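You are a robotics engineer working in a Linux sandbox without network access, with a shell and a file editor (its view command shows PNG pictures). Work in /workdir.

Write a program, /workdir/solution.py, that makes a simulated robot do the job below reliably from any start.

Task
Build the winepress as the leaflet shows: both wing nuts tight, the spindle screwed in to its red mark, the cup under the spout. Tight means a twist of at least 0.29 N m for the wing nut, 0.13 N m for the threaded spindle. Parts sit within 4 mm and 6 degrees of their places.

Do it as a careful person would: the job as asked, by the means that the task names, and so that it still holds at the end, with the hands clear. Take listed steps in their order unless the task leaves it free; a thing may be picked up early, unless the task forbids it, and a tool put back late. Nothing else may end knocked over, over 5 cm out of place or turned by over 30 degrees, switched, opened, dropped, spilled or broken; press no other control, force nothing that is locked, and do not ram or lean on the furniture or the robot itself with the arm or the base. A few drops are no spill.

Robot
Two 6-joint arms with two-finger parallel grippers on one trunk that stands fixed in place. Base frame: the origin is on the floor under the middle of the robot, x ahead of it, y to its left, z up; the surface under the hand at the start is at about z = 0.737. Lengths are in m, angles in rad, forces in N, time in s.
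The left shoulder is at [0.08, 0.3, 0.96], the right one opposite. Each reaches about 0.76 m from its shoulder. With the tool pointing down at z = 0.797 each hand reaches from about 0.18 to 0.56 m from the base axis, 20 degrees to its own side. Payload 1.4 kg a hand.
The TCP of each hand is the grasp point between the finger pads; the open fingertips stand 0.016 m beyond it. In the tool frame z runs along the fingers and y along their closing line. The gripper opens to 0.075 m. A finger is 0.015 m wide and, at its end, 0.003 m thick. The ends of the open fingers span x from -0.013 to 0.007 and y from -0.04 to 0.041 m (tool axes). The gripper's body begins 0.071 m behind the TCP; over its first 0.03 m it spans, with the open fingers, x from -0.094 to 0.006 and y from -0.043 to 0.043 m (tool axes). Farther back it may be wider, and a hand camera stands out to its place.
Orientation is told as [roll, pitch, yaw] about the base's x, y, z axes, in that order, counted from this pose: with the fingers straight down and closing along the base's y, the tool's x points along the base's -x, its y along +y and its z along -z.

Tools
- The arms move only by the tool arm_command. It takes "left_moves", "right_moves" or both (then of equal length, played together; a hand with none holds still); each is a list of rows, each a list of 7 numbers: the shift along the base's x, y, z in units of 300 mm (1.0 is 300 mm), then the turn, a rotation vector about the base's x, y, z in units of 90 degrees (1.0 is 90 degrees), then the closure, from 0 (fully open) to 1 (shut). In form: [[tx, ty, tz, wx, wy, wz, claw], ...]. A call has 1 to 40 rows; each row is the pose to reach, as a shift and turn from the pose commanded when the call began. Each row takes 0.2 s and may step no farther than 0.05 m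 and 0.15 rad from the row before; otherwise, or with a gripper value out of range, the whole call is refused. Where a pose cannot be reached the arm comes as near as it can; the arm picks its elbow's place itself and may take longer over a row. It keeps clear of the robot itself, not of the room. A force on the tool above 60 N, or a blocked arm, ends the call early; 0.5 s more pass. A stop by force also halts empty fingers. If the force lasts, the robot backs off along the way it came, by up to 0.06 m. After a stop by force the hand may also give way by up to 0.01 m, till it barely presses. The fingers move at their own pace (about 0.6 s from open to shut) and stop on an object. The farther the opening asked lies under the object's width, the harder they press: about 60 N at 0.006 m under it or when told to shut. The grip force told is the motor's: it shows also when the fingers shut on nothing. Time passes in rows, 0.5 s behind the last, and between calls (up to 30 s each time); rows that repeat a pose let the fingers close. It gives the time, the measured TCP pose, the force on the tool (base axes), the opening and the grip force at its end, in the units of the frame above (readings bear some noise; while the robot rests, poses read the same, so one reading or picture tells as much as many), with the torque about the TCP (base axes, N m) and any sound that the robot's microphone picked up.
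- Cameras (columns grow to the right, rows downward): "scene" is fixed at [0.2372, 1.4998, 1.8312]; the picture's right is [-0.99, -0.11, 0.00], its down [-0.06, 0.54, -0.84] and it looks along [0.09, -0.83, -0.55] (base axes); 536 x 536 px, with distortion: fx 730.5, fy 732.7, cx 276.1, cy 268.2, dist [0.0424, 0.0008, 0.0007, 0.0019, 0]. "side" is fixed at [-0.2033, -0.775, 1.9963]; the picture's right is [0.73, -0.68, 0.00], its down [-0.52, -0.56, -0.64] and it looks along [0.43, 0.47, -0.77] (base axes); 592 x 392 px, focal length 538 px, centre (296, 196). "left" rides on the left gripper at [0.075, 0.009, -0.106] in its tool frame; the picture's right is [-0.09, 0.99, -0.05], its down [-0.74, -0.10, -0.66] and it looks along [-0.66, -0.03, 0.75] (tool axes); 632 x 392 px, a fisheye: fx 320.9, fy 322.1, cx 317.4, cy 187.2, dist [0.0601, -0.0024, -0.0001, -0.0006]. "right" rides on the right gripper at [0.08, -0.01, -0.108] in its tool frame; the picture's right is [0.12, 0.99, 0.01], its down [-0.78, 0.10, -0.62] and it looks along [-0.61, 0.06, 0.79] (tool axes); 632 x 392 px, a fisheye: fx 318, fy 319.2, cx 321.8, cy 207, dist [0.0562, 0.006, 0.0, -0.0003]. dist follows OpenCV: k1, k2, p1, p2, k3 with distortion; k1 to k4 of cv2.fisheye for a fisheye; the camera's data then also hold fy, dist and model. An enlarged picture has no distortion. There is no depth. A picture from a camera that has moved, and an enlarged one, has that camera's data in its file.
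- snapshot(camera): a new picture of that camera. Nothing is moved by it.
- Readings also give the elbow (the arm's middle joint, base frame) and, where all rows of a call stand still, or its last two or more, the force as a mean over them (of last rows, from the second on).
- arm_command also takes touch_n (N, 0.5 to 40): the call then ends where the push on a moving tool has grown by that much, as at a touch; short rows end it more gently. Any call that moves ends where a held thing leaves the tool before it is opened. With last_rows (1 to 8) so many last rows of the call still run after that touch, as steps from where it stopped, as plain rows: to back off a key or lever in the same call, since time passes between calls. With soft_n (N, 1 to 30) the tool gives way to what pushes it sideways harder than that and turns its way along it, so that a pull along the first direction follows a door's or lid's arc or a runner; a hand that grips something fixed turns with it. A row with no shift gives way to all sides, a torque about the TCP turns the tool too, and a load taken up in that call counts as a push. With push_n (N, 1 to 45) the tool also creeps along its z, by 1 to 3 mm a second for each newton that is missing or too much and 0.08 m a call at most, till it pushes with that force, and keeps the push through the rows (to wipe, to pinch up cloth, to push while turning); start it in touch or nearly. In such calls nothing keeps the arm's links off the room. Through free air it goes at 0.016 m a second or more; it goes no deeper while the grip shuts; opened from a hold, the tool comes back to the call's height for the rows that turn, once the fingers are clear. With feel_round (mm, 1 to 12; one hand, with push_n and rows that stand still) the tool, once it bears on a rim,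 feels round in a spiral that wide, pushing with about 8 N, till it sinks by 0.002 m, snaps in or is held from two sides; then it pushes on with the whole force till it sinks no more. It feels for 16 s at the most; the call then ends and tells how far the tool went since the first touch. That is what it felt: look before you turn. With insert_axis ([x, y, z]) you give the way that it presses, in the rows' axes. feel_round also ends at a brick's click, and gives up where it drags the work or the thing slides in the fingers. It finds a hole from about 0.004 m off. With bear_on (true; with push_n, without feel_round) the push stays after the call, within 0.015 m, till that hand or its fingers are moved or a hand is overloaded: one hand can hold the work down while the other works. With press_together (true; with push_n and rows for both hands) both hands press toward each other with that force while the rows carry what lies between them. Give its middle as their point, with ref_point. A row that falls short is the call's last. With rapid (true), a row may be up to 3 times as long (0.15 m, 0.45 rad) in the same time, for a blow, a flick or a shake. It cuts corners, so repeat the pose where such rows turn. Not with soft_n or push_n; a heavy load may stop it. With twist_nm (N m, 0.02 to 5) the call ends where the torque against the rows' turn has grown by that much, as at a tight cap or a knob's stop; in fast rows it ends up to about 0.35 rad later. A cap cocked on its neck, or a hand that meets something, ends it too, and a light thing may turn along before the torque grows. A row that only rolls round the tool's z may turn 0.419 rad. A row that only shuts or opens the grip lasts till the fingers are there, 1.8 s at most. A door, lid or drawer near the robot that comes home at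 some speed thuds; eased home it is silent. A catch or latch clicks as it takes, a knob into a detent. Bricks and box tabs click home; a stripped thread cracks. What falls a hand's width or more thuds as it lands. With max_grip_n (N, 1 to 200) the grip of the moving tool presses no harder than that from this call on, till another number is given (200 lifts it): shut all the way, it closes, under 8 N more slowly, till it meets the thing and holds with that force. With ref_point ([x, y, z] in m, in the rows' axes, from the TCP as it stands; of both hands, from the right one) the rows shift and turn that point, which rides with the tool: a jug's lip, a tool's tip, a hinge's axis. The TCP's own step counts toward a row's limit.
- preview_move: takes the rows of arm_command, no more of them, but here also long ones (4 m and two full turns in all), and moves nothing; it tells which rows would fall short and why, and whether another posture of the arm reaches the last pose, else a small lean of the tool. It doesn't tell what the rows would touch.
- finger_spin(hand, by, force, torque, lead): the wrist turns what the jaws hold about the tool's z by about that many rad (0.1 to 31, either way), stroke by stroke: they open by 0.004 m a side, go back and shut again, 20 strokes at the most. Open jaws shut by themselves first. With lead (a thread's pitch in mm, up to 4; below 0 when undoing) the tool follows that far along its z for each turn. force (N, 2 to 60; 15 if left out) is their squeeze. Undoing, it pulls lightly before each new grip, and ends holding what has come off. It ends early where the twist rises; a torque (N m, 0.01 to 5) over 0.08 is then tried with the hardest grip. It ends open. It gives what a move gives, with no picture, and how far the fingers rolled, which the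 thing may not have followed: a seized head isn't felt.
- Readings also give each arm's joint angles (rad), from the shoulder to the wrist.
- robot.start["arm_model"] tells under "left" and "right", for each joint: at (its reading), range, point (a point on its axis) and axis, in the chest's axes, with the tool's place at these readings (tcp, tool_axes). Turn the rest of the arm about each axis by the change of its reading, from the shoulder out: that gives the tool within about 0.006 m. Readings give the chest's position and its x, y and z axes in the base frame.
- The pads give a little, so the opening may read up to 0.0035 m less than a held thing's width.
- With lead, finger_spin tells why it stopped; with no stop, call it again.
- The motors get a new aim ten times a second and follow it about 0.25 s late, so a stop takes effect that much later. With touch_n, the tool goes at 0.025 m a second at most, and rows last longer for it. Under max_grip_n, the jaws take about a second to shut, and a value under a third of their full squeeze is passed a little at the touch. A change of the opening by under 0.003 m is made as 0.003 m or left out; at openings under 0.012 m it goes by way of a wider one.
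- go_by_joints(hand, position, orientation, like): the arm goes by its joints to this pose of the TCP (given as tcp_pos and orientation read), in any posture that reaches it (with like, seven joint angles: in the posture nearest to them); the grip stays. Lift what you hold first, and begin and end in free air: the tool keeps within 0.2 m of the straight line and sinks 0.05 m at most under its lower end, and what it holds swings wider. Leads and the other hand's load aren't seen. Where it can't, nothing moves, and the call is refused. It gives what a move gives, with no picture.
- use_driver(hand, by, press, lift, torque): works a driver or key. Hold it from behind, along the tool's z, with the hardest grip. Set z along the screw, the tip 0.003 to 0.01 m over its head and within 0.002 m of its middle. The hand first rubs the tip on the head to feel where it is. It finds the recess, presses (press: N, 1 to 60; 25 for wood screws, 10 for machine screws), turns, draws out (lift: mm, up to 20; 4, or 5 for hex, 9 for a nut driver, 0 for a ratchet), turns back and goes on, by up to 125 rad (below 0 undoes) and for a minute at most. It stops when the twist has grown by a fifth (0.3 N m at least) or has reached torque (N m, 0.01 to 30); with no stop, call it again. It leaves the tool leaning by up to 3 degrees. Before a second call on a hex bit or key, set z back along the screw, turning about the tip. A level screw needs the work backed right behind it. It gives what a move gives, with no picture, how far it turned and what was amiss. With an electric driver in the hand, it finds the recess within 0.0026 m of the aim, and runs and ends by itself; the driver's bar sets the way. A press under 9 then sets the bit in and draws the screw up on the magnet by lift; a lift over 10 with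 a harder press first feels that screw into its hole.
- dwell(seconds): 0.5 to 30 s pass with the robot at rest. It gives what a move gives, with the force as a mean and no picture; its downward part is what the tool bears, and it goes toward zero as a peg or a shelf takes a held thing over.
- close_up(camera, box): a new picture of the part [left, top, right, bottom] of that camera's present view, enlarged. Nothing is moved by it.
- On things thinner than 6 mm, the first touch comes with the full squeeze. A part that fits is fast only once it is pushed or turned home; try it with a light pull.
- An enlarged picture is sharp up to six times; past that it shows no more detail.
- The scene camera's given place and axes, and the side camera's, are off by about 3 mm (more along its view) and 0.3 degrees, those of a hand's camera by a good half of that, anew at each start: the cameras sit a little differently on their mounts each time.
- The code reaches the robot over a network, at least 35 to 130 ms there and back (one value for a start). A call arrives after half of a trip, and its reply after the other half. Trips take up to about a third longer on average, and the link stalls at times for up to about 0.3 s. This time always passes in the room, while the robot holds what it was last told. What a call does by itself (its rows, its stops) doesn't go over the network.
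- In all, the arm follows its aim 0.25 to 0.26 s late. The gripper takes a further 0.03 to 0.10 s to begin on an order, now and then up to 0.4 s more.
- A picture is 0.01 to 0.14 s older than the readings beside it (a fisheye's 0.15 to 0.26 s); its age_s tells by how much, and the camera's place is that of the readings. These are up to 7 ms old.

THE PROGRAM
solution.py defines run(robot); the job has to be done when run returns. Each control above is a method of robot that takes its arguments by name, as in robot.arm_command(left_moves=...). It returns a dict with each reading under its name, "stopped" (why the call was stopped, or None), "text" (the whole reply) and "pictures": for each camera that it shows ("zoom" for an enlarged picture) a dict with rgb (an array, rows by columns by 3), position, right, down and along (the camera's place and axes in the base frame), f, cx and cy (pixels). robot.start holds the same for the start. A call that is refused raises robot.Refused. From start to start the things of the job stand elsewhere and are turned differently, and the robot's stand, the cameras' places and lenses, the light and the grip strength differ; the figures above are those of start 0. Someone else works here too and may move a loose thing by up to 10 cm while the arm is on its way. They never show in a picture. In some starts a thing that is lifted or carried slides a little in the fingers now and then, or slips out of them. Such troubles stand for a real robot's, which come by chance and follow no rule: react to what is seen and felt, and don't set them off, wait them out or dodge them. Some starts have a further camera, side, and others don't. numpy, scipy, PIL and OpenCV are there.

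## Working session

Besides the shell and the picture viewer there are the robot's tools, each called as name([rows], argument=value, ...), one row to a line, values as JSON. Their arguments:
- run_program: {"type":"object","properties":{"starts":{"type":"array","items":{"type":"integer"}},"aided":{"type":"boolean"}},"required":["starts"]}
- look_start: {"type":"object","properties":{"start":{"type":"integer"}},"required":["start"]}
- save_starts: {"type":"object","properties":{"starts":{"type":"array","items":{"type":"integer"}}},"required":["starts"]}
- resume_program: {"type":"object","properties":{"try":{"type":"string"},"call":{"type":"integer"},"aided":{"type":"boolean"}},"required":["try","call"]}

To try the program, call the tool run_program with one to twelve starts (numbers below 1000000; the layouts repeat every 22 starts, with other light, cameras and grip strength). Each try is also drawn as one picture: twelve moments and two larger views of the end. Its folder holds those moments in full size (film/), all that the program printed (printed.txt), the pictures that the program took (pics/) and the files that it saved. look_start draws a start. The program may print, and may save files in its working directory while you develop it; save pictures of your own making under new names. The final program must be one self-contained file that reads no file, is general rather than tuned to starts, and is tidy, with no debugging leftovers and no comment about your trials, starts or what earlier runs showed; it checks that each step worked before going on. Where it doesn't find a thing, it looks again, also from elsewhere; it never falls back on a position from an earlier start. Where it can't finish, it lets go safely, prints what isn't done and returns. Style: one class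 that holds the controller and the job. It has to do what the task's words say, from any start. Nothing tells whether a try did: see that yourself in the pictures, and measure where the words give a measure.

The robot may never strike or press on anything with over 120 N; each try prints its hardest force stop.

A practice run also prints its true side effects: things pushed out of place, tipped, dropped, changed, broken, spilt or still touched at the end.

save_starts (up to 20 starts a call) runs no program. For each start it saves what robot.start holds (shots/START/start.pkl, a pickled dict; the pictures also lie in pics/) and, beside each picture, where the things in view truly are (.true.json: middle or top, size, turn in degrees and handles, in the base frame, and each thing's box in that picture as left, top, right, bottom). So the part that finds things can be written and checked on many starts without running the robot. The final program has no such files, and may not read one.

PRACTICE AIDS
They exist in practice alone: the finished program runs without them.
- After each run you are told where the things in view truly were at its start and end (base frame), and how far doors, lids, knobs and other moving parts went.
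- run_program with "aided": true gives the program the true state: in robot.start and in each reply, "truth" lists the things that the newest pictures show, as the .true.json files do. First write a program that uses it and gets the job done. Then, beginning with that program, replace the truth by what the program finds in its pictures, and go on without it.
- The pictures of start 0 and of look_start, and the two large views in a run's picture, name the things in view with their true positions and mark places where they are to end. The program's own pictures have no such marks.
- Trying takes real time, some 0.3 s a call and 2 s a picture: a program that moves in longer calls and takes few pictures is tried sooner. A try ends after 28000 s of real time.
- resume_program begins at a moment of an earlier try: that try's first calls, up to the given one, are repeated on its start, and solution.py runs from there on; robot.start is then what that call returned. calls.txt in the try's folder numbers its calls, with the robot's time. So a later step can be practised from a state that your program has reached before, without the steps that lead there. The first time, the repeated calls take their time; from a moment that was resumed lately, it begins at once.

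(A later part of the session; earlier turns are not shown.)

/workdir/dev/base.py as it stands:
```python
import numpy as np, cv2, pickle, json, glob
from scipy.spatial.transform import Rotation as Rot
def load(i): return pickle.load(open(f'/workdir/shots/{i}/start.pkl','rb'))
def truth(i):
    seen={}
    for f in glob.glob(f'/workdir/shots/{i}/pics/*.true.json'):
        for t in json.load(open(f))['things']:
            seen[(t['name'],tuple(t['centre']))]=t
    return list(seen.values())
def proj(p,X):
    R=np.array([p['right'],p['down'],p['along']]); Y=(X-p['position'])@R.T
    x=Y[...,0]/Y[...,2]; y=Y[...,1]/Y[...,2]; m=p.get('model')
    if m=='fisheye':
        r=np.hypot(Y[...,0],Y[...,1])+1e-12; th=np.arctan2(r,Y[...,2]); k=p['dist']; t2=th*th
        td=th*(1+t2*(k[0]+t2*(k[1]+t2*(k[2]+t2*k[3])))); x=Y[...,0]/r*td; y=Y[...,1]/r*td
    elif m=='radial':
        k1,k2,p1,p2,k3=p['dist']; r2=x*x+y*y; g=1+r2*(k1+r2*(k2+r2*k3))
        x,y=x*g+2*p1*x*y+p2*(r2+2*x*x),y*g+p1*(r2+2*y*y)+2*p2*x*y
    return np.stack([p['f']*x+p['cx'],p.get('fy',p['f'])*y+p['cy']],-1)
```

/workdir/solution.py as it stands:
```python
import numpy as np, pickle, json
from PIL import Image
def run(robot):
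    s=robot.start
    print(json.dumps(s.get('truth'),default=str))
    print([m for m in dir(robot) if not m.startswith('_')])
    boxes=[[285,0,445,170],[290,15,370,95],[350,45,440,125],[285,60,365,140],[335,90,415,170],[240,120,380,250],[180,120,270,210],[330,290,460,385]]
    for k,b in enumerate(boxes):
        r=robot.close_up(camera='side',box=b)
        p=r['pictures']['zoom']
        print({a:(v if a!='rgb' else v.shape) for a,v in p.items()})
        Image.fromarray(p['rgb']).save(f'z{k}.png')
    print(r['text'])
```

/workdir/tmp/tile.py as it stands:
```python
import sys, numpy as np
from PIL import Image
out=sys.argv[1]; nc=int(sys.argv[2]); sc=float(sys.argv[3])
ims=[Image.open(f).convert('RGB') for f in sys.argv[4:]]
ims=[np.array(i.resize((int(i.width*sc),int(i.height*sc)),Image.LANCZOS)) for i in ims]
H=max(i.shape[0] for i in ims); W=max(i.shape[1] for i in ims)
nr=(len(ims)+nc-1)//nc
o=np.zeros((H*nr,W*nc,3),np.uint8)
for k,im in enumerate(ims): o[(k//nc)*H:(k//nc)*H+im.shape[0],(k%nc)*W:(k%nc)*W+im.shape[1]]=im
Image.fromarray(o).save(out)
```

View /workdir/tmp/m1.png

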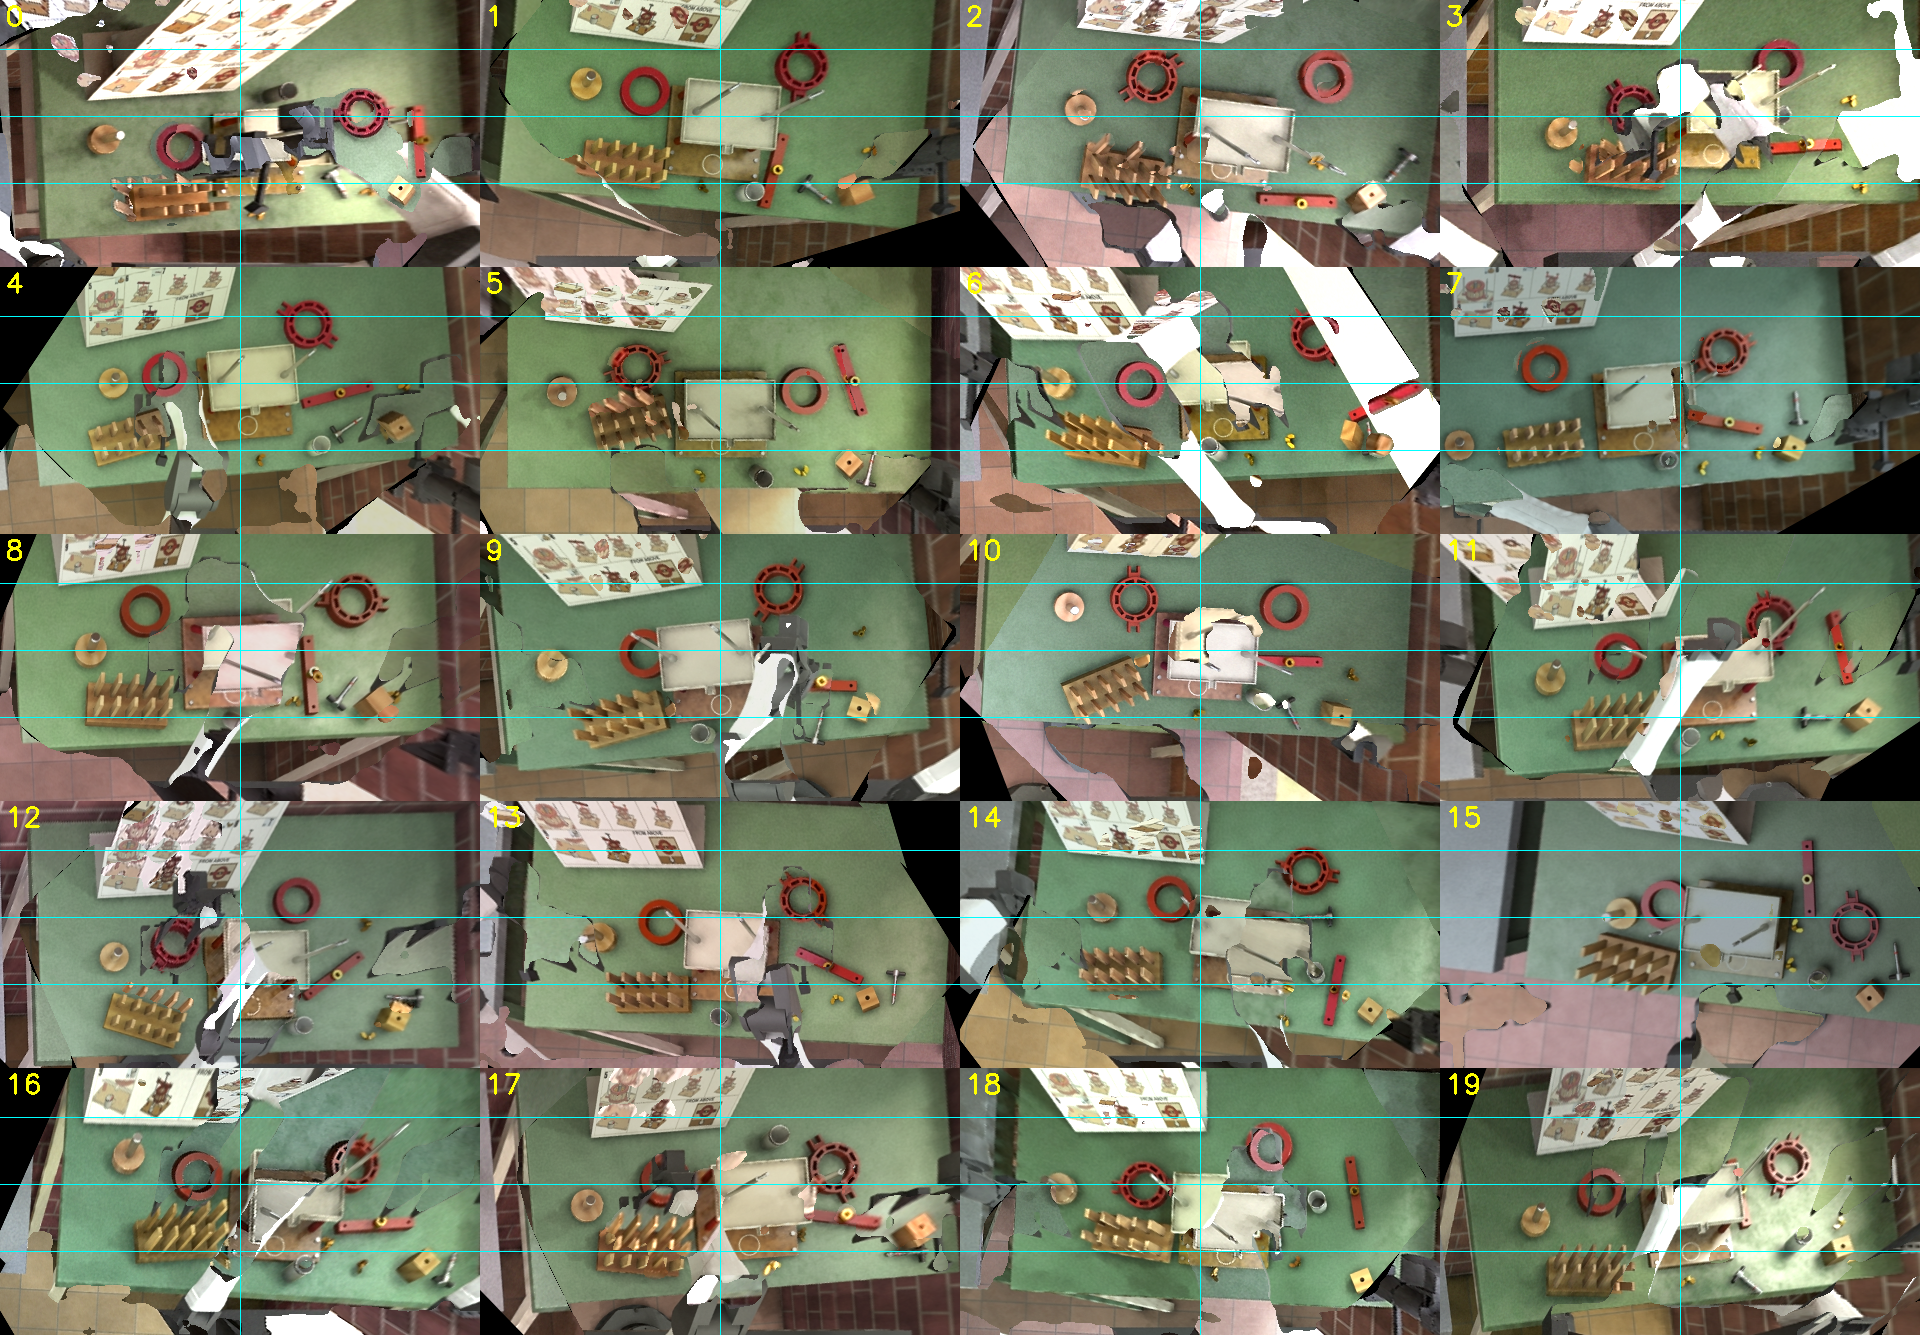

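```bash
cd /workdir/dev && cat > kin.py <<'E'
import numpy as np
from scipy.spatial.transform import Rotation as Rot
def rot(v):
    v=np.asarray(v,float); a=np.linalg.norm(v)
    if a<1e-12: return np.eye(3)
    x,y,z=v/a; K=np.array([[0,-z,y],[z,0,-x],[-y,x,0]])
    return np.eye(3)+np.sin(a)*K+(1-np.cos(a))*K@K
def logr(R): return Rot.from_matrix(R).as_rotvec()
def pose(R,p):
    T=np.eye(4); T[:3,:3]=R; T[:3,3]=p; return T
DOWN=np.diag([-1.,1,-1])
IDX=[0,1,3,4,5,6]
class Kin:
    def __init__(s,start,hand):
        m=start['arm_model'][hand]; c=np.array(start['chest position'])
        s.at=np.array(m['at'])[IDX]; s.rng=np.array(m['range'])[IDX]
        s.pt=np.array(m['point'])[IDX]+c; s.ax=np.array(m['axis'])[IDX]; s.ax/=np.linalg.norm(s.ax,axis=1)[:,None]
        s.T0=pose(Rot.from_matrix(np.array(m['tool_axes']).T).as_matrix(),np.array(m['tcp'])+c)
    def chain(s,q):
        T=np.eye(4); P=[];A=[]
        for i in range(6):
            P.append(T[:3,:3]@s.pt[i]+T[:3,3]); A.append(T[:3,:3]@s.ax[i])
            R=rot(s.ax[i]*(q[i]-s.at[i])); T=T@pose(R,s.pt[i]-R@s.pt[i])
        return T@s.T0,np.array(P),np.array(A)
    def fk(s,q): return s.chain(q)[0]
    def ik(s,T,q=None):
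        q=s.at.copy() if q is None else q.copy()
        for it in range(60):
            F,P,A=s.chain(q); e=np.r_[T[:3,3]-F[:3,3],0.2*logr(T[:3,:3]@F[:3,:3].T)]
            if np.linalg.norm(e)<1e-5: break
            J=np.vstack([np.cross(A,F[:3,3]-P).T,0.2*A.T]); d=np.linalg.solve(J.T@J+1e-4*np.eye(6),J.T@e)
            q=np.clip(q+d*min(1,0.4/np.abs(d).max()),s.rng[:,0],s.rng[:,1])
        return q,np.linalg.norm(e)
def tool(az,tilt,roll=0):
    return rot([0,0,az])@rot([0,-tilt,0])@DOWN@rot([0,0,roll])
def read(r,h): return pose(Rot.from_euler('xyz',r[h+'_orientation']).as_matrix()@DOWN,r[h+'_tcp_pos'])
E
python3 - <<'E'
from base import *; from kin import *
np.set_printoptions(precision=4,suppress=True,linewidth=150)
s=load(0)
for h in ('left','right'):
    k=Kin(s,h); T,P,A=k.chain(np.array([0,0,0,0,np.pi/2,0])); print(T,P,A,sep='\n')
k=Kin(s,'left')
for x,y in ((0.5,0.1),(0.55,0.0),(0.6,0.1),(0.6,0),(0.62,-0.1),(0.64,-0.2),(0.78,0.2)):
  for z in (0.75,0.87,0.97,1.06):
    az=np.arctan2(y-0.3,x-0.06); o=f'{x} {y} {z} r={np.hypot(y-.3,x-.06):.2f}: '
    for daz in (0,30,45,60,90):
        ok=[t for t in range(0,121,5) if k.ik(pose(tool(az+np.radians(daz),np.radians(t)),[x,y,z]))[1]<1e-3]
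        o+=f' {daz}:'+(f'{min(ok)}-{max(ok)}' if ok else 'none')
    print(o)
E
```

```text
[[ 1.     -0.     -0.0001  0.064 ]
 [ 0.      1.      0.0001  0.3002]
 [ 0.0001 -0.0001  1.      1.7095]
 [ 0.      0.      0.      1.    ]]
[[ 0.0601  0.3002  0.9193]
 [ 0.0801  0.3002  0.9602]
 [ 0.08    0.3001  1.2242]
 [ 0.02    0.3001  1.4693]
 [-0.0195  0.3002  1.5433]
 [ 0.02    0.3002  1.5786]]
[[ 0.      0.     -1.    ]
 [ 0.      1.      0.    ]
 [ 0.      1.      0.    ]
 [ 0.      1.     -0.    ]
 [-1.      0.     -0.0001]
 [ 0.0001 -0.0001 -1.    ]]
[[ 1.      0.      0.0001  0.0642]
 [-0.      1.     -0.     -0.2998]
 [-0.0001  0.      1.      1.7095]
 [ 0.      0.      0.      1.    ]]
[[ 0.0601 -0.2998  0.9193]
 [ 0.0801 -0.2997  0.9602]
 [ 0.0801 -0.2998  1.2242]
 [ 0.0202 -0.2997  1.4692]
 [-0.0193 -0.2998  1.5432]
 [ 0.0203 -0.2998  1.5786]]
[[ 0.      0.      1.    ]
 [ 0.      1.      0.    ]
 [ 0.      1.      0.    ]
 [ 0.      1.     -0.    ]
 [ 1.     -0.     -0.0001]
 [ 0.0001 -0.      1.    ]]
0.5 0.1 0.75 r=0.48:  0:0-75 30:0-80 45:0-85 60:0-90 90:0-60
0.5 0.1 0.87 r=0.48:  0:5-85 30:5-90 45:5-90 60:0-90 90:0-45
0.5 0.1 0.97 r=0.48:  0:15-95 30:15-95 45:20-95 60:20-90 90:none
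0.5 0.1 1.06 r=0.48:  0:30-110 30:30-105 45:35-100 60:50-95 90:none
0.55 0.0 0.75 r=0.57:  0:20-85 30:25-90 45:25-95 60:30-95 90:none
0.55 0.0 0.87 r=0.57:  0:25-95 30:30-95 45:30-95 60:40-95 90:none
0.55 0.0 0.97 r=0.57:  0:35-105 30:40-105 45:45-100 60:60-95 90:none
0.55 0.0 1.06 r=0.57:  0:45-115 30:50-110 45:60-110 60:75-100 90:none
0.6 0.1 0.75 r=0.58:  0:20-85 30:25-90 45:25-95 60:30-95 90:none
0.6 0.1 0.87 r=0.58:  0:25-95 30:30-95 45:35-95 60:40-95 90:none
0.6 0.1 0.97 r=0.58:  0:35-105 30:40-105 45:45-100 60:60-100 90:none
0.6 0.1 1.06 r=0.58:  0:45-115 30:50-110 45:60-110 60:75-100 90:none
0.6 0 0.75 r=0.62:  0:30-95 30:35-100 45:40-100 60:55-95 90:none
0.6 0 0.87 r=0.62:  0:35-100 30:40-100 45:45-100 60:65-110 90:none
0.6 0 0.97 r=0.62:  0:45-110 30:50-110 45:55-105 60:75-105 90:none
0.6 0 1.06 r=0.62:  0:55-120 30:60-115 45:70-115 60:85-110 90:none
0.62 -0.1 0.75 r=0.69:  0:50-115 30:60-105 45:75-90 60:none 90:none
0.62 -0.1 0.87 r=0.69:  0:55-115 30:60-120 45:70-105 60:none 90:none
0.62 -0.1 0.97 r=0.69:  0:60-120 30:70-120 45:80-115 60:none 90:none
0.62 -0.1 1.06 r=0.69:  0:70-120 30:80-120 45:90-120 60:none 90:none
0.64 -0.2 0.75 r=0.77:  0:none 30:none 45:none 60:none 90:none
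0.64 -0.2 0.87 r=0.77:  0:80-105 30:none 45:none 60:none 90:none
0.64 -0.2 0.97 r=0.77:  0:85-115 30:none 45:none 60:none 90:none
0.64 -0.2 1.06 r=0.77:  0:100-120 30:none 45:none 60:none 90:none
0.78 0.2 0.75 r=0.73:  0:65-105 30:none 45:none 60:none 90:none
0.78 0.2 0.87 r=0.73:  0:65-120 30:75-110 45:none 60:none 90:none
0.78 0.2 0.97 r=0.73:  0:70-120 30:80-120 45:none 60:none 90:none
0.78 0.2 1.06 r=0.73:  0:80-120 30:90-120 45:none 60:none 90:none
```

```bash
cd /workdir && cat > dev/e1.py <<'E'
import pickle, time
class Arm:
    def __init__(s,robot,h):
        s.robot=robot; s.h=h; s.k=Kin(robot.start,h); s.cmd=read(robot.start,h); s.q=s.k.at.copy()
    def go(s,T,step=0.03,hold=1,**kw):
        dp=T[:3,3]-s.cmd[:3,3]; w=logr(T[:3,:3]@s.cmd[:3,:3].T)
        n=int(max(np.linalg.norm(dp)/step,np.linalg.norm(w)/(step*4)))+1
        rows=[list(np.r_[dp*a/0.3,w*a/(np.pi/2),0]) for a in list(np.arange(1,n+1)/n)+[1]*hold]
        t=time.time()
        r=s.robot.arm_command(**{s.h+'_moves':rows},**kw); s.cmd=T.copy()
        s.q,e=s.k.ik(T,s.q); M=read(r,s.h); q=np.array(r[s.h+'_joint angles'])[IDX]; F=s.k.fk(q)
        print(s.h[0],f'{time.time()-t:.1f}s',r['stopped'],list(r['pictures']),'err',((M[:3,3]-T[:3,3])*1e3).round(1),'dq',((q-s.q)*1e3).round(0),'fk',((F[:3,3]-M[:3,3])*1e3).round(1),(logr(F[:3,:3]@M[:3,:3].T)*1e3).round(0),r[s.h+'_wrist_force'],f'ik {e:.4f}')
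        return r
def run(robot):
    np.set_printoptions(suppress=True,linewidth=200)
    import os; print(os.cpu_count(), os.getcwd())
    L=Arm(robot,'left'); R=Arm(robot,'right'); log=[]
    rad=np.radians
    for A,sg in ((L,1),(R,-1)):
        for k,(p,az,t) in enumerate([([0.4,0.3,1.0],0,10),([0.45,0.2,1.0],-35,15),([0.42,0.12,1.0],-25,12),([0.42,0.12,0.93],-25,5),([0.48,0.2,0.93],-60,5),([0.5,0.25,0.93],-85,0),([0.42,0.05,0.93],0,15),([0.5,0.05,0.93],-10,35),([0.4,0.3,1.0],0,10)]):
            r=A.go(pose(tool(rad(az*sg),rad(t)),[p[0],p[1]*sg,p[2]]))
            if k==0: print(r['text'])
            t0=time.time(); s=robot.snapshot(camera=A.h); print('snap',time.time()-t0)
            log.append((A.h,A.cmd,{a:b for a,b in r.items() if a!='pictures'},s))
    print(s['text'], list(s))
    print(robot.preview_move(left_moves=[[1,0,0,0,0,0,0]])['text'])
    pickle.dump(log,open('log.pkl','wb'))
E
cat dev/kin.py dev/e1.py > solution.py
```

```text
(no output)
```

run_program(starts=[4])

```text
start 4: the program ran to its end; ended at 37 s after 37 calls; force stops 0; side effects: none; picture: runs/004_start4/film.png
truly, at the start (base frame, m): slotted foot ring middle [0.787, -0.199, 0.739], turned -124.0 degrees; beech stave middle [0.385, 0.416, 0.773], turned -163.0 degrees; beech stave middle [0.398, 0.373, 0.773], turned -163.0 degrees; beech stave middle [0.411, 0.33, 0.773], turned -163.0 degrees; beech stave middle [0.424, 0.287, 0.773], turned -163.0 degrees; beech stave middle [0.436, 0.244, 0.773], turned -163.0 degrees; beech stave middle [0.442, 0.433, 0.773], turned -163.0 degrees; beech stave middle [0.455, 0.39, 0.773], turned -163.0 degrees; beech stave middle [0.468, 0.347, 0.773], turned -163.0 degrees; beech stave middle [0.481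, 0.304, 0.773], turned -163.0 degrees; beech stave middle [0.493, 0.261, 0.773], turned -163.0 degrees; grooved top ring middle [0.629, 0.23, 0.738], turned 114.0 degrees; pressing plate middle [0.605, 0.385, 0.76], turned 154.0 degrees; cross beam middle [0.577, -0.289, 0.742], turned -75.0 degrees; juice cup middle [0.417, -0.222, 0.751], turned -145.0 degrees; wing nut middle [0.596, -0.492, 0.737], turned -138.0 degrees
truly, at the end (base frame, m): slotted foot ring middle [0.787, -0.199, 0.739], turned -124.0 degrees; beech stave middle [0.385, 0.416, 0.773], turned -163.0 degrees; beech stave middle [0.398, 0.373, 0.773], turned -163.0 degrees; beech stave middle [0.411, 0.33, 0.773], turned -163.0 degrees; beech stave middle [0.424, 0.287, 0.773], turned -163.0 degrees; beech stave middle [0.436, 0.244, 0.773], turned -163.0 degrees; beech stave middle [0.442, 0.433, 0.773], turned -163.0 degrees; beech stave middle [0.455, 0.39, 0.773], turned -163.0 degrees; beech stave middle [0.468, 0.347, 0.773], turned -163.0 degrees; beech stave middle [0.481, 0.304, 0.773], turned -163.0 degrees; beech stave middle [0.493, 0.261, 0.773], turned -163.0 degrees; grooved top ring middle [0.629, 0.23, 0.738], turned 114.0 degrees; pressing plate middle [0.605, 0.385, 0.76], turned 154.0 degrees; cross beam middle [0.577, -0.289, 0.742], turned -75.0 degrees; juice cup middle [0.417, -0.222, 0.751], turned -145.0 degrees; wing nut middle [0.596, -0.492, 0.737], turned -138.0 degrees
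.6 -2.2] dq [  0.   5.   1. -11.   3.   9.] fk [-0.3 -0.5  0.2] [-2.  1. -0.] [-1.1, -1.0, -1.3] ik 0.0000
snap 0.7707688808441162
r 1.1s None [] err [ 2.  -0.7 -0.5] dq [ 0.  3. -3. -3.  3. -7.] fk [-0.4 -0.1  0.2] [0. 2. 0.] [0.6, 0.0, -0.5] ik 0.0000
clock: 20.3
left_tcp_pos: [0.4019, 0.3006, 0.9979]
left_orientation: [0.004, -0.178, 0.007]
left_wrist_force: [2.3, -0.6, 1.0]
left_ft_torque: [-0.01, -0.03, 0.05]
left_width: 0.0749
left_grasp_force: 0.1
left_joint angles: [0.0, 0.278, 0.0, 1.422, 1.265, 1.574, 0.007]
left_elbow: [0.152, 0.3, 1.2142]
right_tcp_pos: [0.402, -0.3007, 0.9995]
right_orientation: [-0.005, -0.18, 0.007]
right_wrist_force: [0.6, 0.0, -0.5]
right_ft_torque: [-0.02, -0.01, 0.02]
right_width: 0.0749
right_grasp_force: 0.2
right_joint angles: [0.0, 0.276, 0.0, 1.417, 1.271, 1.574, -0.007]
right_elbow: [0.152, -0.2999, 1.214]
right joints allow a turn about the tool's z of: [2.094, -2.094]
chest position: [-0.0, 0.0, 0.9602]
chest axes: [[1.0, 0.0, 0.0], [0.0, 1.0, 0.0], [0.0, 0.0, 1.0]]
snap 0.8229122161865234
r 1.1s None [] err [ 1.7 -1.8  0.5] dq [-4.  5. -9.  2.  5.  7.] fk [ 0.3 -0.  -0.2] [-0.  2.  0.] [-2.5, -0.8, 0.2] ik 0.0000
snap 1.1190767288208008
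r 0.8s None [] err [3.8 1.9 1.7] dq [ -2.   7. -20.  -1.  -7. -16.] fk [ 0.1 -0.3  0.6] [-1. -1. -2.] [-3.1, -1.5, -1.4] ik 0.0000
snap 0.8508598804473877
r 0.9s None [] err [-0.6 -1.8  1.8] dq [ -3.   2. -11.  15.  -4. -11.] fk [0.  0.5 0.1] [-1. -0. -0.] [-1.9, -0.4, -0.2] ik 0.0000
snap 0.8365247249603271
r 1.1s None [] err [ 0.2 -0.9  1. ] dq [ -2. -11.  14. -14.   7.  15.] fk [ 0.2 -0.5  0.1] [-1. -1. -3.] [-3.1, -0.1, -0.2] ik 0.0000
snap 1.0603318214416504
r 0.9s None [] err [-0.3  2.6  0.3] dq [  1.  -9.  12. -13. -12.  17.] fk [-0.1 -0.1  0.2] [ 0.  0. -1.] [-1.3, 0.2, -1.2] ik 0.0000
snap 1.0134987831115723
r 2.1s None [] err [-2.7  0.8  1.1] dq [  3.   3. -11.  16. -10. -10.] fk [-0.3  0.5  0.2] [0. 1. 1.] [-1.7, -0.5, -0.4] ik 0.0000
snap 0.9855806827545166
r 0.9s None [] err [-3.5  0.7 -1.7] dq [  1.   6. -13.  24. -11.  11.] fk [0.3 0.5 0.6] [ 0. -1.  1.] [2.2, 1.7, 1.8] ik 0.0000
snap 0.7525606155395508
r 1.7s None [] err [ 1.5 -1.3 -1.6] dq [ -2.  -4.   9. -14.   7.   5.] fk [-0.1 -0.3  0.5] [-1. -1. -0.] [0.7, 0.1, -1.3] ik 0.0000
snap 0.7499523162841797
taken ['stopped', 'text', 'taken', 'pictures']
left hand would fall short: row 1 (row 1: joint 4 at its end (1 is at the shoulder); short by 0.205 m and 0.0 rad; no clear posture reaches the last pose from here)
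```

```bash
cd /workdir; cat runs/003*/printed.txt | cut -c1-250
```

```text
cat: 'runs/003*/printed.txt': No such file or directory
```

```bash
cd /workdir && head -1 runs/004*/printed.txt; grep '^l ' runs/004*/printed.txt | cut -c1-250; ls runs/004*/pics | grep png | tr '\n' ' '; python3 tmp/tile.py tmp/m1.png 3 1 $(ls runs/004*/pics/*left.png | tail -n +2)
```

```text
2 /workdir/runs/004_start4
l 1.1s None [] err [-3.3  0.4 -2.6] dq [ -3. -18.  32. -18.  -5.  -9.] fk [-0.1  0.2  0.1] [2. 0. 1.] [-0.1, 0.1, -0.9] ik 0.0000
l 1.4s None [] err [-1.1  0.   0.7] dq [  5. -13.  13.  -8.  12.  14.] fk [-0.3 -0.1  0.8] [-0. -0. -2.] [-3.1, 1.4, -1.8] ik 0.0000
l 0.9s None [] err [ 2.1 -3.5 -0.3] dq [  5.  -0.   1. -13.  -5. -10.] fk [-0.6 -0.   0.2] [ 2. -0. -0.] [-1.1, 0.9, -0.7] ik 0.0000
l 1.0s None [] err [0.3 0.8 1.7] dq [-1. -3. -3.  4. -2. -4.] fk [-0.3 -0.7  0.2] [1. 1. 0.] [-0.3, 0.5, 0.6] ik 0.0000
l 1.3s None [] err [1.3 1.  2.5] dq [-2. -7.  2. -7.  7. 15.] fk [-0.1  0.1 -0.1] [-0.  0.  0.] [-3.6, 0.9, -0.7] ik 0.0000
l 1.0s None [] err [ 1.2 -3.6  1.5] dq [  3.   7. -21.   8.  -9.  18.] fk [-0.   0.4  0.5] [-0.  1. -0.] [-2.7, 0.5, -0.6] ik 0.0000
l 2.3s None [] err [-2.2 -0.4 -0.6] dq [  1.   1.   1.   6.  -7. -13.] fk [-0.3  0.5 -0.1] [1. 2. 1.] [-0.6, -0.6, 0.0] ik 0.0000
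l 1.1s None [] err [-4.8 -0.4 -3.5] dq [ 4.  1.  3. 14.  0. 15.] fk [0.2 0.1 0.3] [1. 0. 1.] [2.1, -2.6, 0.1] ik 0.0000
l 1.7s None [] err [ 2.8  0.6 -2.2] dq [  0.   5.   1. -11.   3.   9.] fk [-0.3 -0.5  0.2] [-2.  1. -0.] [-1.1, -1.0, -1.3] ik 0.0000
000_left.png 000_right.png 000_scene.png 000_side.png 002_left.png 004_left.png 007_left.png 009_left.png 011_left.png 014_left.png 016_left.png 019_left.png 021_left.png 023_right.png 026_right.png 028_right.png 030_right.png 033_right.png 035_right.png 038_right.png 040_right.png 042_right.png 
```

View /workdir/tmp/m1.png

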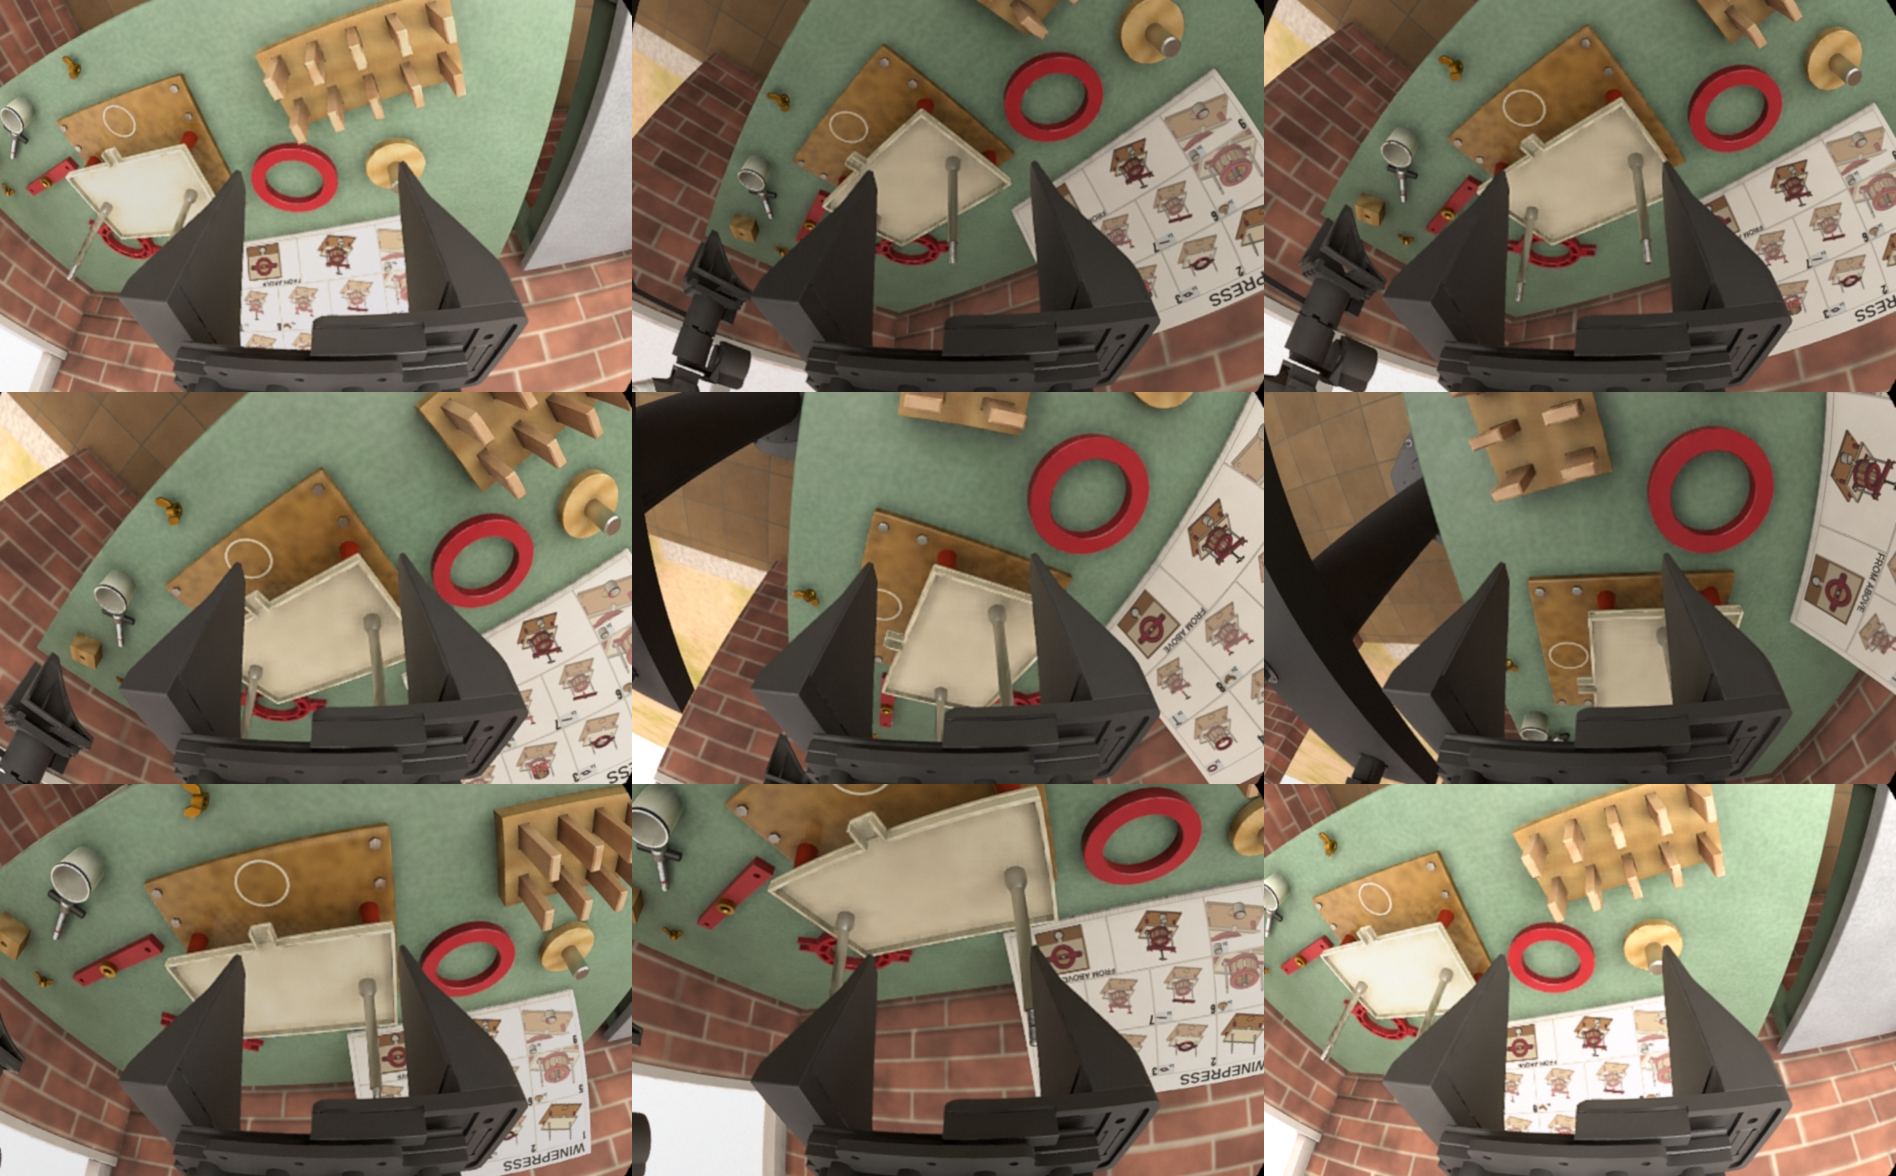

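```bash
cd /workdir && python3 - <<'E'
s=open('dev/e1.py').read()
open('dev/arm0.py','w').write(s[:s.index('def run')]+'''
def zoom(robot,cam,p,X,rad):
    uv=proj(p,np.array(X,float)); d=np.linalg.norm(np.array(X)-p['position']); r=rad*p['f']/d
    H,W=p['rgb'].shape[:2]
    b=[max(0,uv[0]-r),max(0,uv[1]-r),min(W,uv[0]+r),min(H,uv[1]+r)]
    z=robot.close_up(camera=cam,box=[float(a) for a in b]); print(cam,np.round(b),z['text'],{k:np.round(v,3).tolist() for k,v in z['pictures']['zoom'].items() if k in('f','cx','cy','along')},z['pictures']['zoom']['rgb'].shape, p['along'])
    return z['pictures']['zoom']
''')
E
cat > dev/e2.py <<'E'
from PIL import Image
def run(robot):
    np.set_printoptions(suppress=True,linewidth=200)
    L=Arm(robot,'left'); R=Arm(robot,'right'); out={}
    rad=np.radians; P=robot.start['pictures']
    X=np.array([0.58,0.15,1.06]); v=X-P['side']['position']; v/=np.linalg.norm(v)
    z=np.cross([0,0,1],v); z/=np.linalg.norm(z); z*=np.sign(z[0])
    L.go(pose(tool(0,rad(30)),[0.45,0.3,1.05]))
    for n,x in (('gx',v),('gy',np.cross(v,z))):
        if x[2]>0: x=-x
        r=L.go(pose(np.c_[x,np.cross(z,x),z],X+0.08*z)); 
        out[n]=zoom(robot,'side',P['side'],X-0.02*z,0.11); out[n]['T']=read(r,'left')
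        out[n+'2']=zoom(robot,'side',P['side'],X+0.05*z-0.02*x,0.055); out[n+'2']['T']=read(r,'left')
    L.go(pose(tool(0,rad(30)),[0.45,0.3,1.05]))
    L.go(pose(tool(rad(70),rad(10)),[0.17,0.6,0.95]))
    for c in ('scene','side'):
        for n,X,r in (('press',[0.57,0,0.82],0.19),('postL',[0.57,0.09,0.89],0.08),('postR',[0.59,-0.09,0.89],0.08),('spout',[0.48,-0.01,0.77],0.06),('foot',[0.787,-0.199,0.739],0.1),('top',[0.629,0.23,0.738],0.075),('plate',[0.605,0.385,0.76],0.06),('beam',[0.577,-0.289,0.742],0.1),('cup',[0.43,-0.26,0.751],0.08),('rack',[0.44,0.34,0.77],0.12)):
            out[c+n]=zoom(robot,c,P[c],X,r)
    for n,X,p,az,t,r in (('nut',[0.596,-0.492,0.737],[0.535,-0.47,0.79],-20,10,0.035),('nutb',[0.596,-0.492,0.737],[0.57,-0.53,0.79],30,25,0.035),('spindle',[0.46,-0.31,0.737],[0.45,-0.31,0.83],0,-5,0.07),('cup',[0.417,-0.222,0.751],[0.39,-0.23,0.82],10,0,0.05),('beam',[0.577,-0.289,0.742],[0.52,-0.29,0.81],10,3,0.09),('foot',[0.787,-0.199,0.739],[0.66,-0.24,0.88],20,40,0.08)):
        R.go(pose(tool(rad(az),rad(t)),p)); s=robot.snapshot(camera='right')['pictures']['right']; out['w'+n]=s
        out['r'+n]=zoom(robot,'right',s,X,r)
    for n,p in out.items(): Image.fromarray(p['rgb']).save(n+'.png')
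    pickle.dump(out,open('log.pkl','wb'))
E
cat dev/base.py dev/kin.py dev/arm0.py dev/e2.py > solution.py
```

```text
(no output)
```

run_program(starts=[4], aided=true)

```text
start 4: the program ran to its end; ended at 32 s after 47 calls; force stops 0; side effects: none; picture: runs/005_start4/film.png
truly, at the start (base frame, m): slotted foot ring middle [0.787, -0.199, 0.739], turned -124.0 degrees; beech stave middle [0.385, 0.416, 0.773], turned -163.0 degrees; beech stave middle [0.398, 0.373, 0.773], turned -163.0 degrees; beech stave middle [0.411, 0.33, 0.773], turned -163.0 degrees; beech stave middle [0.424, 0.287, 0.773], turned -163.0 degrees; beech stave middle [0.436, 0.244, 0.773], turned -163.0 degrees; beech stave middle [0.442, 0.433, 0.773], turned -163.0 degrees; beech stave middle [0.455, 0.39, 0.773], turned -163.0 degrees; beech stave middle [0.468, 0.347, 0.773], turned -163.0 degrees; beech stave middle [0.481, 0.304, 0.773], turned -163.0 degrees; beech stave middle [0.493, 0.261, 0.773], turned -163.0 degrees; grooved top ring middle [0.629, 0.23, 0.738], turned 114.0 degrees; pressing plate middle [0.605, 0.385, 0.76], turned 154.0 degrees; cross beam middle [0.577, -0.289, 0.742], turned -75.0 degrees; juice cup middle [0.417, -0.222, 0.751], turned -145.0 degrees; wing nut middle [0.596, -0.492, 0.737], turned -138.0 degrees
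truly, at the end (base frame, m): slotted foot ring middle [0.787, -0.199, 0.739], turned -124.0 degrees; beech stave middle [0.385, 0.416, 0.773], turned -163.0 degrees; beech stave middle [0.398, 0.373, 0.773], turned -163.0 degrees; beech stave middle [0.411, 0.33, 0.773], turned -163.0 degrees; beech stave middle [0.424, 0.287, 0.773], turned -163.0 degrees; beech stave middle [0.436, 0.244, 0.773], turned -163.0 degrees; beech stave middle [0.442, 0.433, 0.773], turned -163.0 degrees; beech stave middle [0.455, 0.39, 0.773], turned -163.0 degrees; beech stave middle [0.468, 0.347, 0.773], turned -163.0 degrees; beech stave middle [0.481, 0.304, 0.773], turned -163.0 degrees; beech stave middle [0.493, 0.261, 0.773], turned -163.0 degrees; grooved top ring middle [0.629, 0.23, 0.738], turned 114.0 degrees; pressing plate middle [0.605, 0.385, 0.76], turned 154.0 degrees; cross beam middle [0.577, -0.289, 0.742], turned -75.0 degrees; juice cup middle [0.417, -0.222, 0.751], turned -145.0 degrees; wing nut middle [0.649, -0.444, 0.737], turned -135.0 degrees
(392, 592, 3) [-0.3214 -0.4717 -0.8211]
side [196. 111. 256. 171.] 6.52 times; it has an f, cx and cy of its own {'along': [-0.321, -0.472, -0.821], 'f': 2530.8, 'cx': 753.9, 'cy': 555.7} (392, 592, 3) [-0.3214 -0.4717 -0.8211]
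side [245. 102. 293. 150.] 8.25 times; it has an f, cx and cy of its own {'along': [-0.321, -0.472, -0.821], 'f': 3202.1, 'cx': 519.2, 'cy': 774.9} (392, 592, 3) [-0.3214 -0.4717 -0.8211]
side [346. 217. 436. 308.] 4.31 times; it has an f, cx and cy of its own {'along': [-0.321, -0.472, -0.821], 'f': 1671.4, 'cx': -113.2, 'cy': -91.8} (392, 592, 3) [-0.3214 -0.4717 -0.8211]
r 1.6s None [] err [ 3.9 -1.7  1.9] dq [  2.   4. -14.  -4.   6.  -8.] fk [ 0.  -0.2 -0.4] [1. 0. 0.] [-2.8, 1.3, 0.2] ik 0.0000
right [248. 169. 343. 265.] 6.44 times; it has an f, cx and cy of its own {'along': [0.674, -0.174, -0.718], 'f': 1959.3, 'cx': 391.1, 'cy': 160.0} (632, 632, 3) [ 0.6743 -0.1739 -0.7177]
r 1.3s None [] err [ 3.3 -1.8  2.5] dq [  3.   9. -27.   6.  13.  15.] fk [-0.4  0.4 -0.2] [ 1.  1. -0.] [-4.0, 2.2, 0.4] ik 0.0000
right [279. 120. 383. 224.] 5.91 times; it has an f, cx and cy of its own {'along': [0.708, 0.469, -0.529], 'f': 1797.4, 'cx': 165.3, 'cy': 451.1} (632, 632, 3) [ 0.7084  0.4679 -0.5285]
r 1.6s None [] err [ 0.8  2.3 -1.6] dq [  3.   0.   5. -10.  -9. -11.] fk [ 0.1 -0.   0. ] [-2.  0. -2.] [1.3, -0.9, -0.5] ik 0.0000
right [196.  67. 385. 256.] 3.09 times; it has an f, cx and cy of its own {'along': [0.476, 0.079, -0.876], 'f': 939.3, 'cx': 373.3, 'cy': 428.5} (632, 632, 3) [ 0.4757  0.0803 -0.876 ]
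r 0.9s None [] err [-5.8  1.5 -1.7] dq [ 6. -2. 11.  5. -5. -0.] fk [0.3 0.2 0.6] [-1. -1.  1.] [1.4, 0.4, -0.9] ik 0.0000
right [225. 127. 367. 269.] 4.31 times; it has an f, cx and cy of its own {'along': [0.517, 0.166, -0.84], 'f': 1309.8, 'cx': 366.7, 'cy': 294.2} (632, 632, 3) [ 0.5154  0.1661 -0.8408]
r 0.9s None [] err [ 2.3 -1.1  1.4] dq [-1. -6.  3. -9.  4.  9.] fk [-0.1  0.3  0.3] [-2.  1.  0.] [-4.0, 0.0, -0.1] ik 0.0000
right [167.  92. 406. 332.] 2.37 times; it has an f, cx and cy of its own {'along': [0.58, 0.161, -0.799], 'f': 719.2, 'cx': 374.8, 'cy': 263.4} (632, 632, 3) [ 0.5804  0.1607 -0.7983]
r 1.1s None [] err [-1.1 -3.3 -2.6] dq [ -3.  13. -23.  27.  10.   7.] fk [-0.2  0.2 -0.1] [-0. -0. -0.] [-1.7, 0.2, 0.0] ik 0.0000
right [216.  42. 367. 193.] 3.79 times; it has an f, cx and cy of its own {'along': [0.875, 0.378, -0.303], 'f': 1152.9, 'cx': 381.3, 'cy': 632.9} (632, 632, 3) [ 0.8749  0.3768 -0.3044]
```

```bash
cd /workdir/runs/005_start4; python3 ../../tmp/tile.py ../../tmp/m1.png 2 1.5 gx.png gx2.png gy.png gy2.png; python3 ../../tmp/tile.py ../../tmp/m2.png 3 1 rnut.png rnutb.png rspindle.png rcup.png rbeam.png rfoot.png
```

```text
(no output)
```

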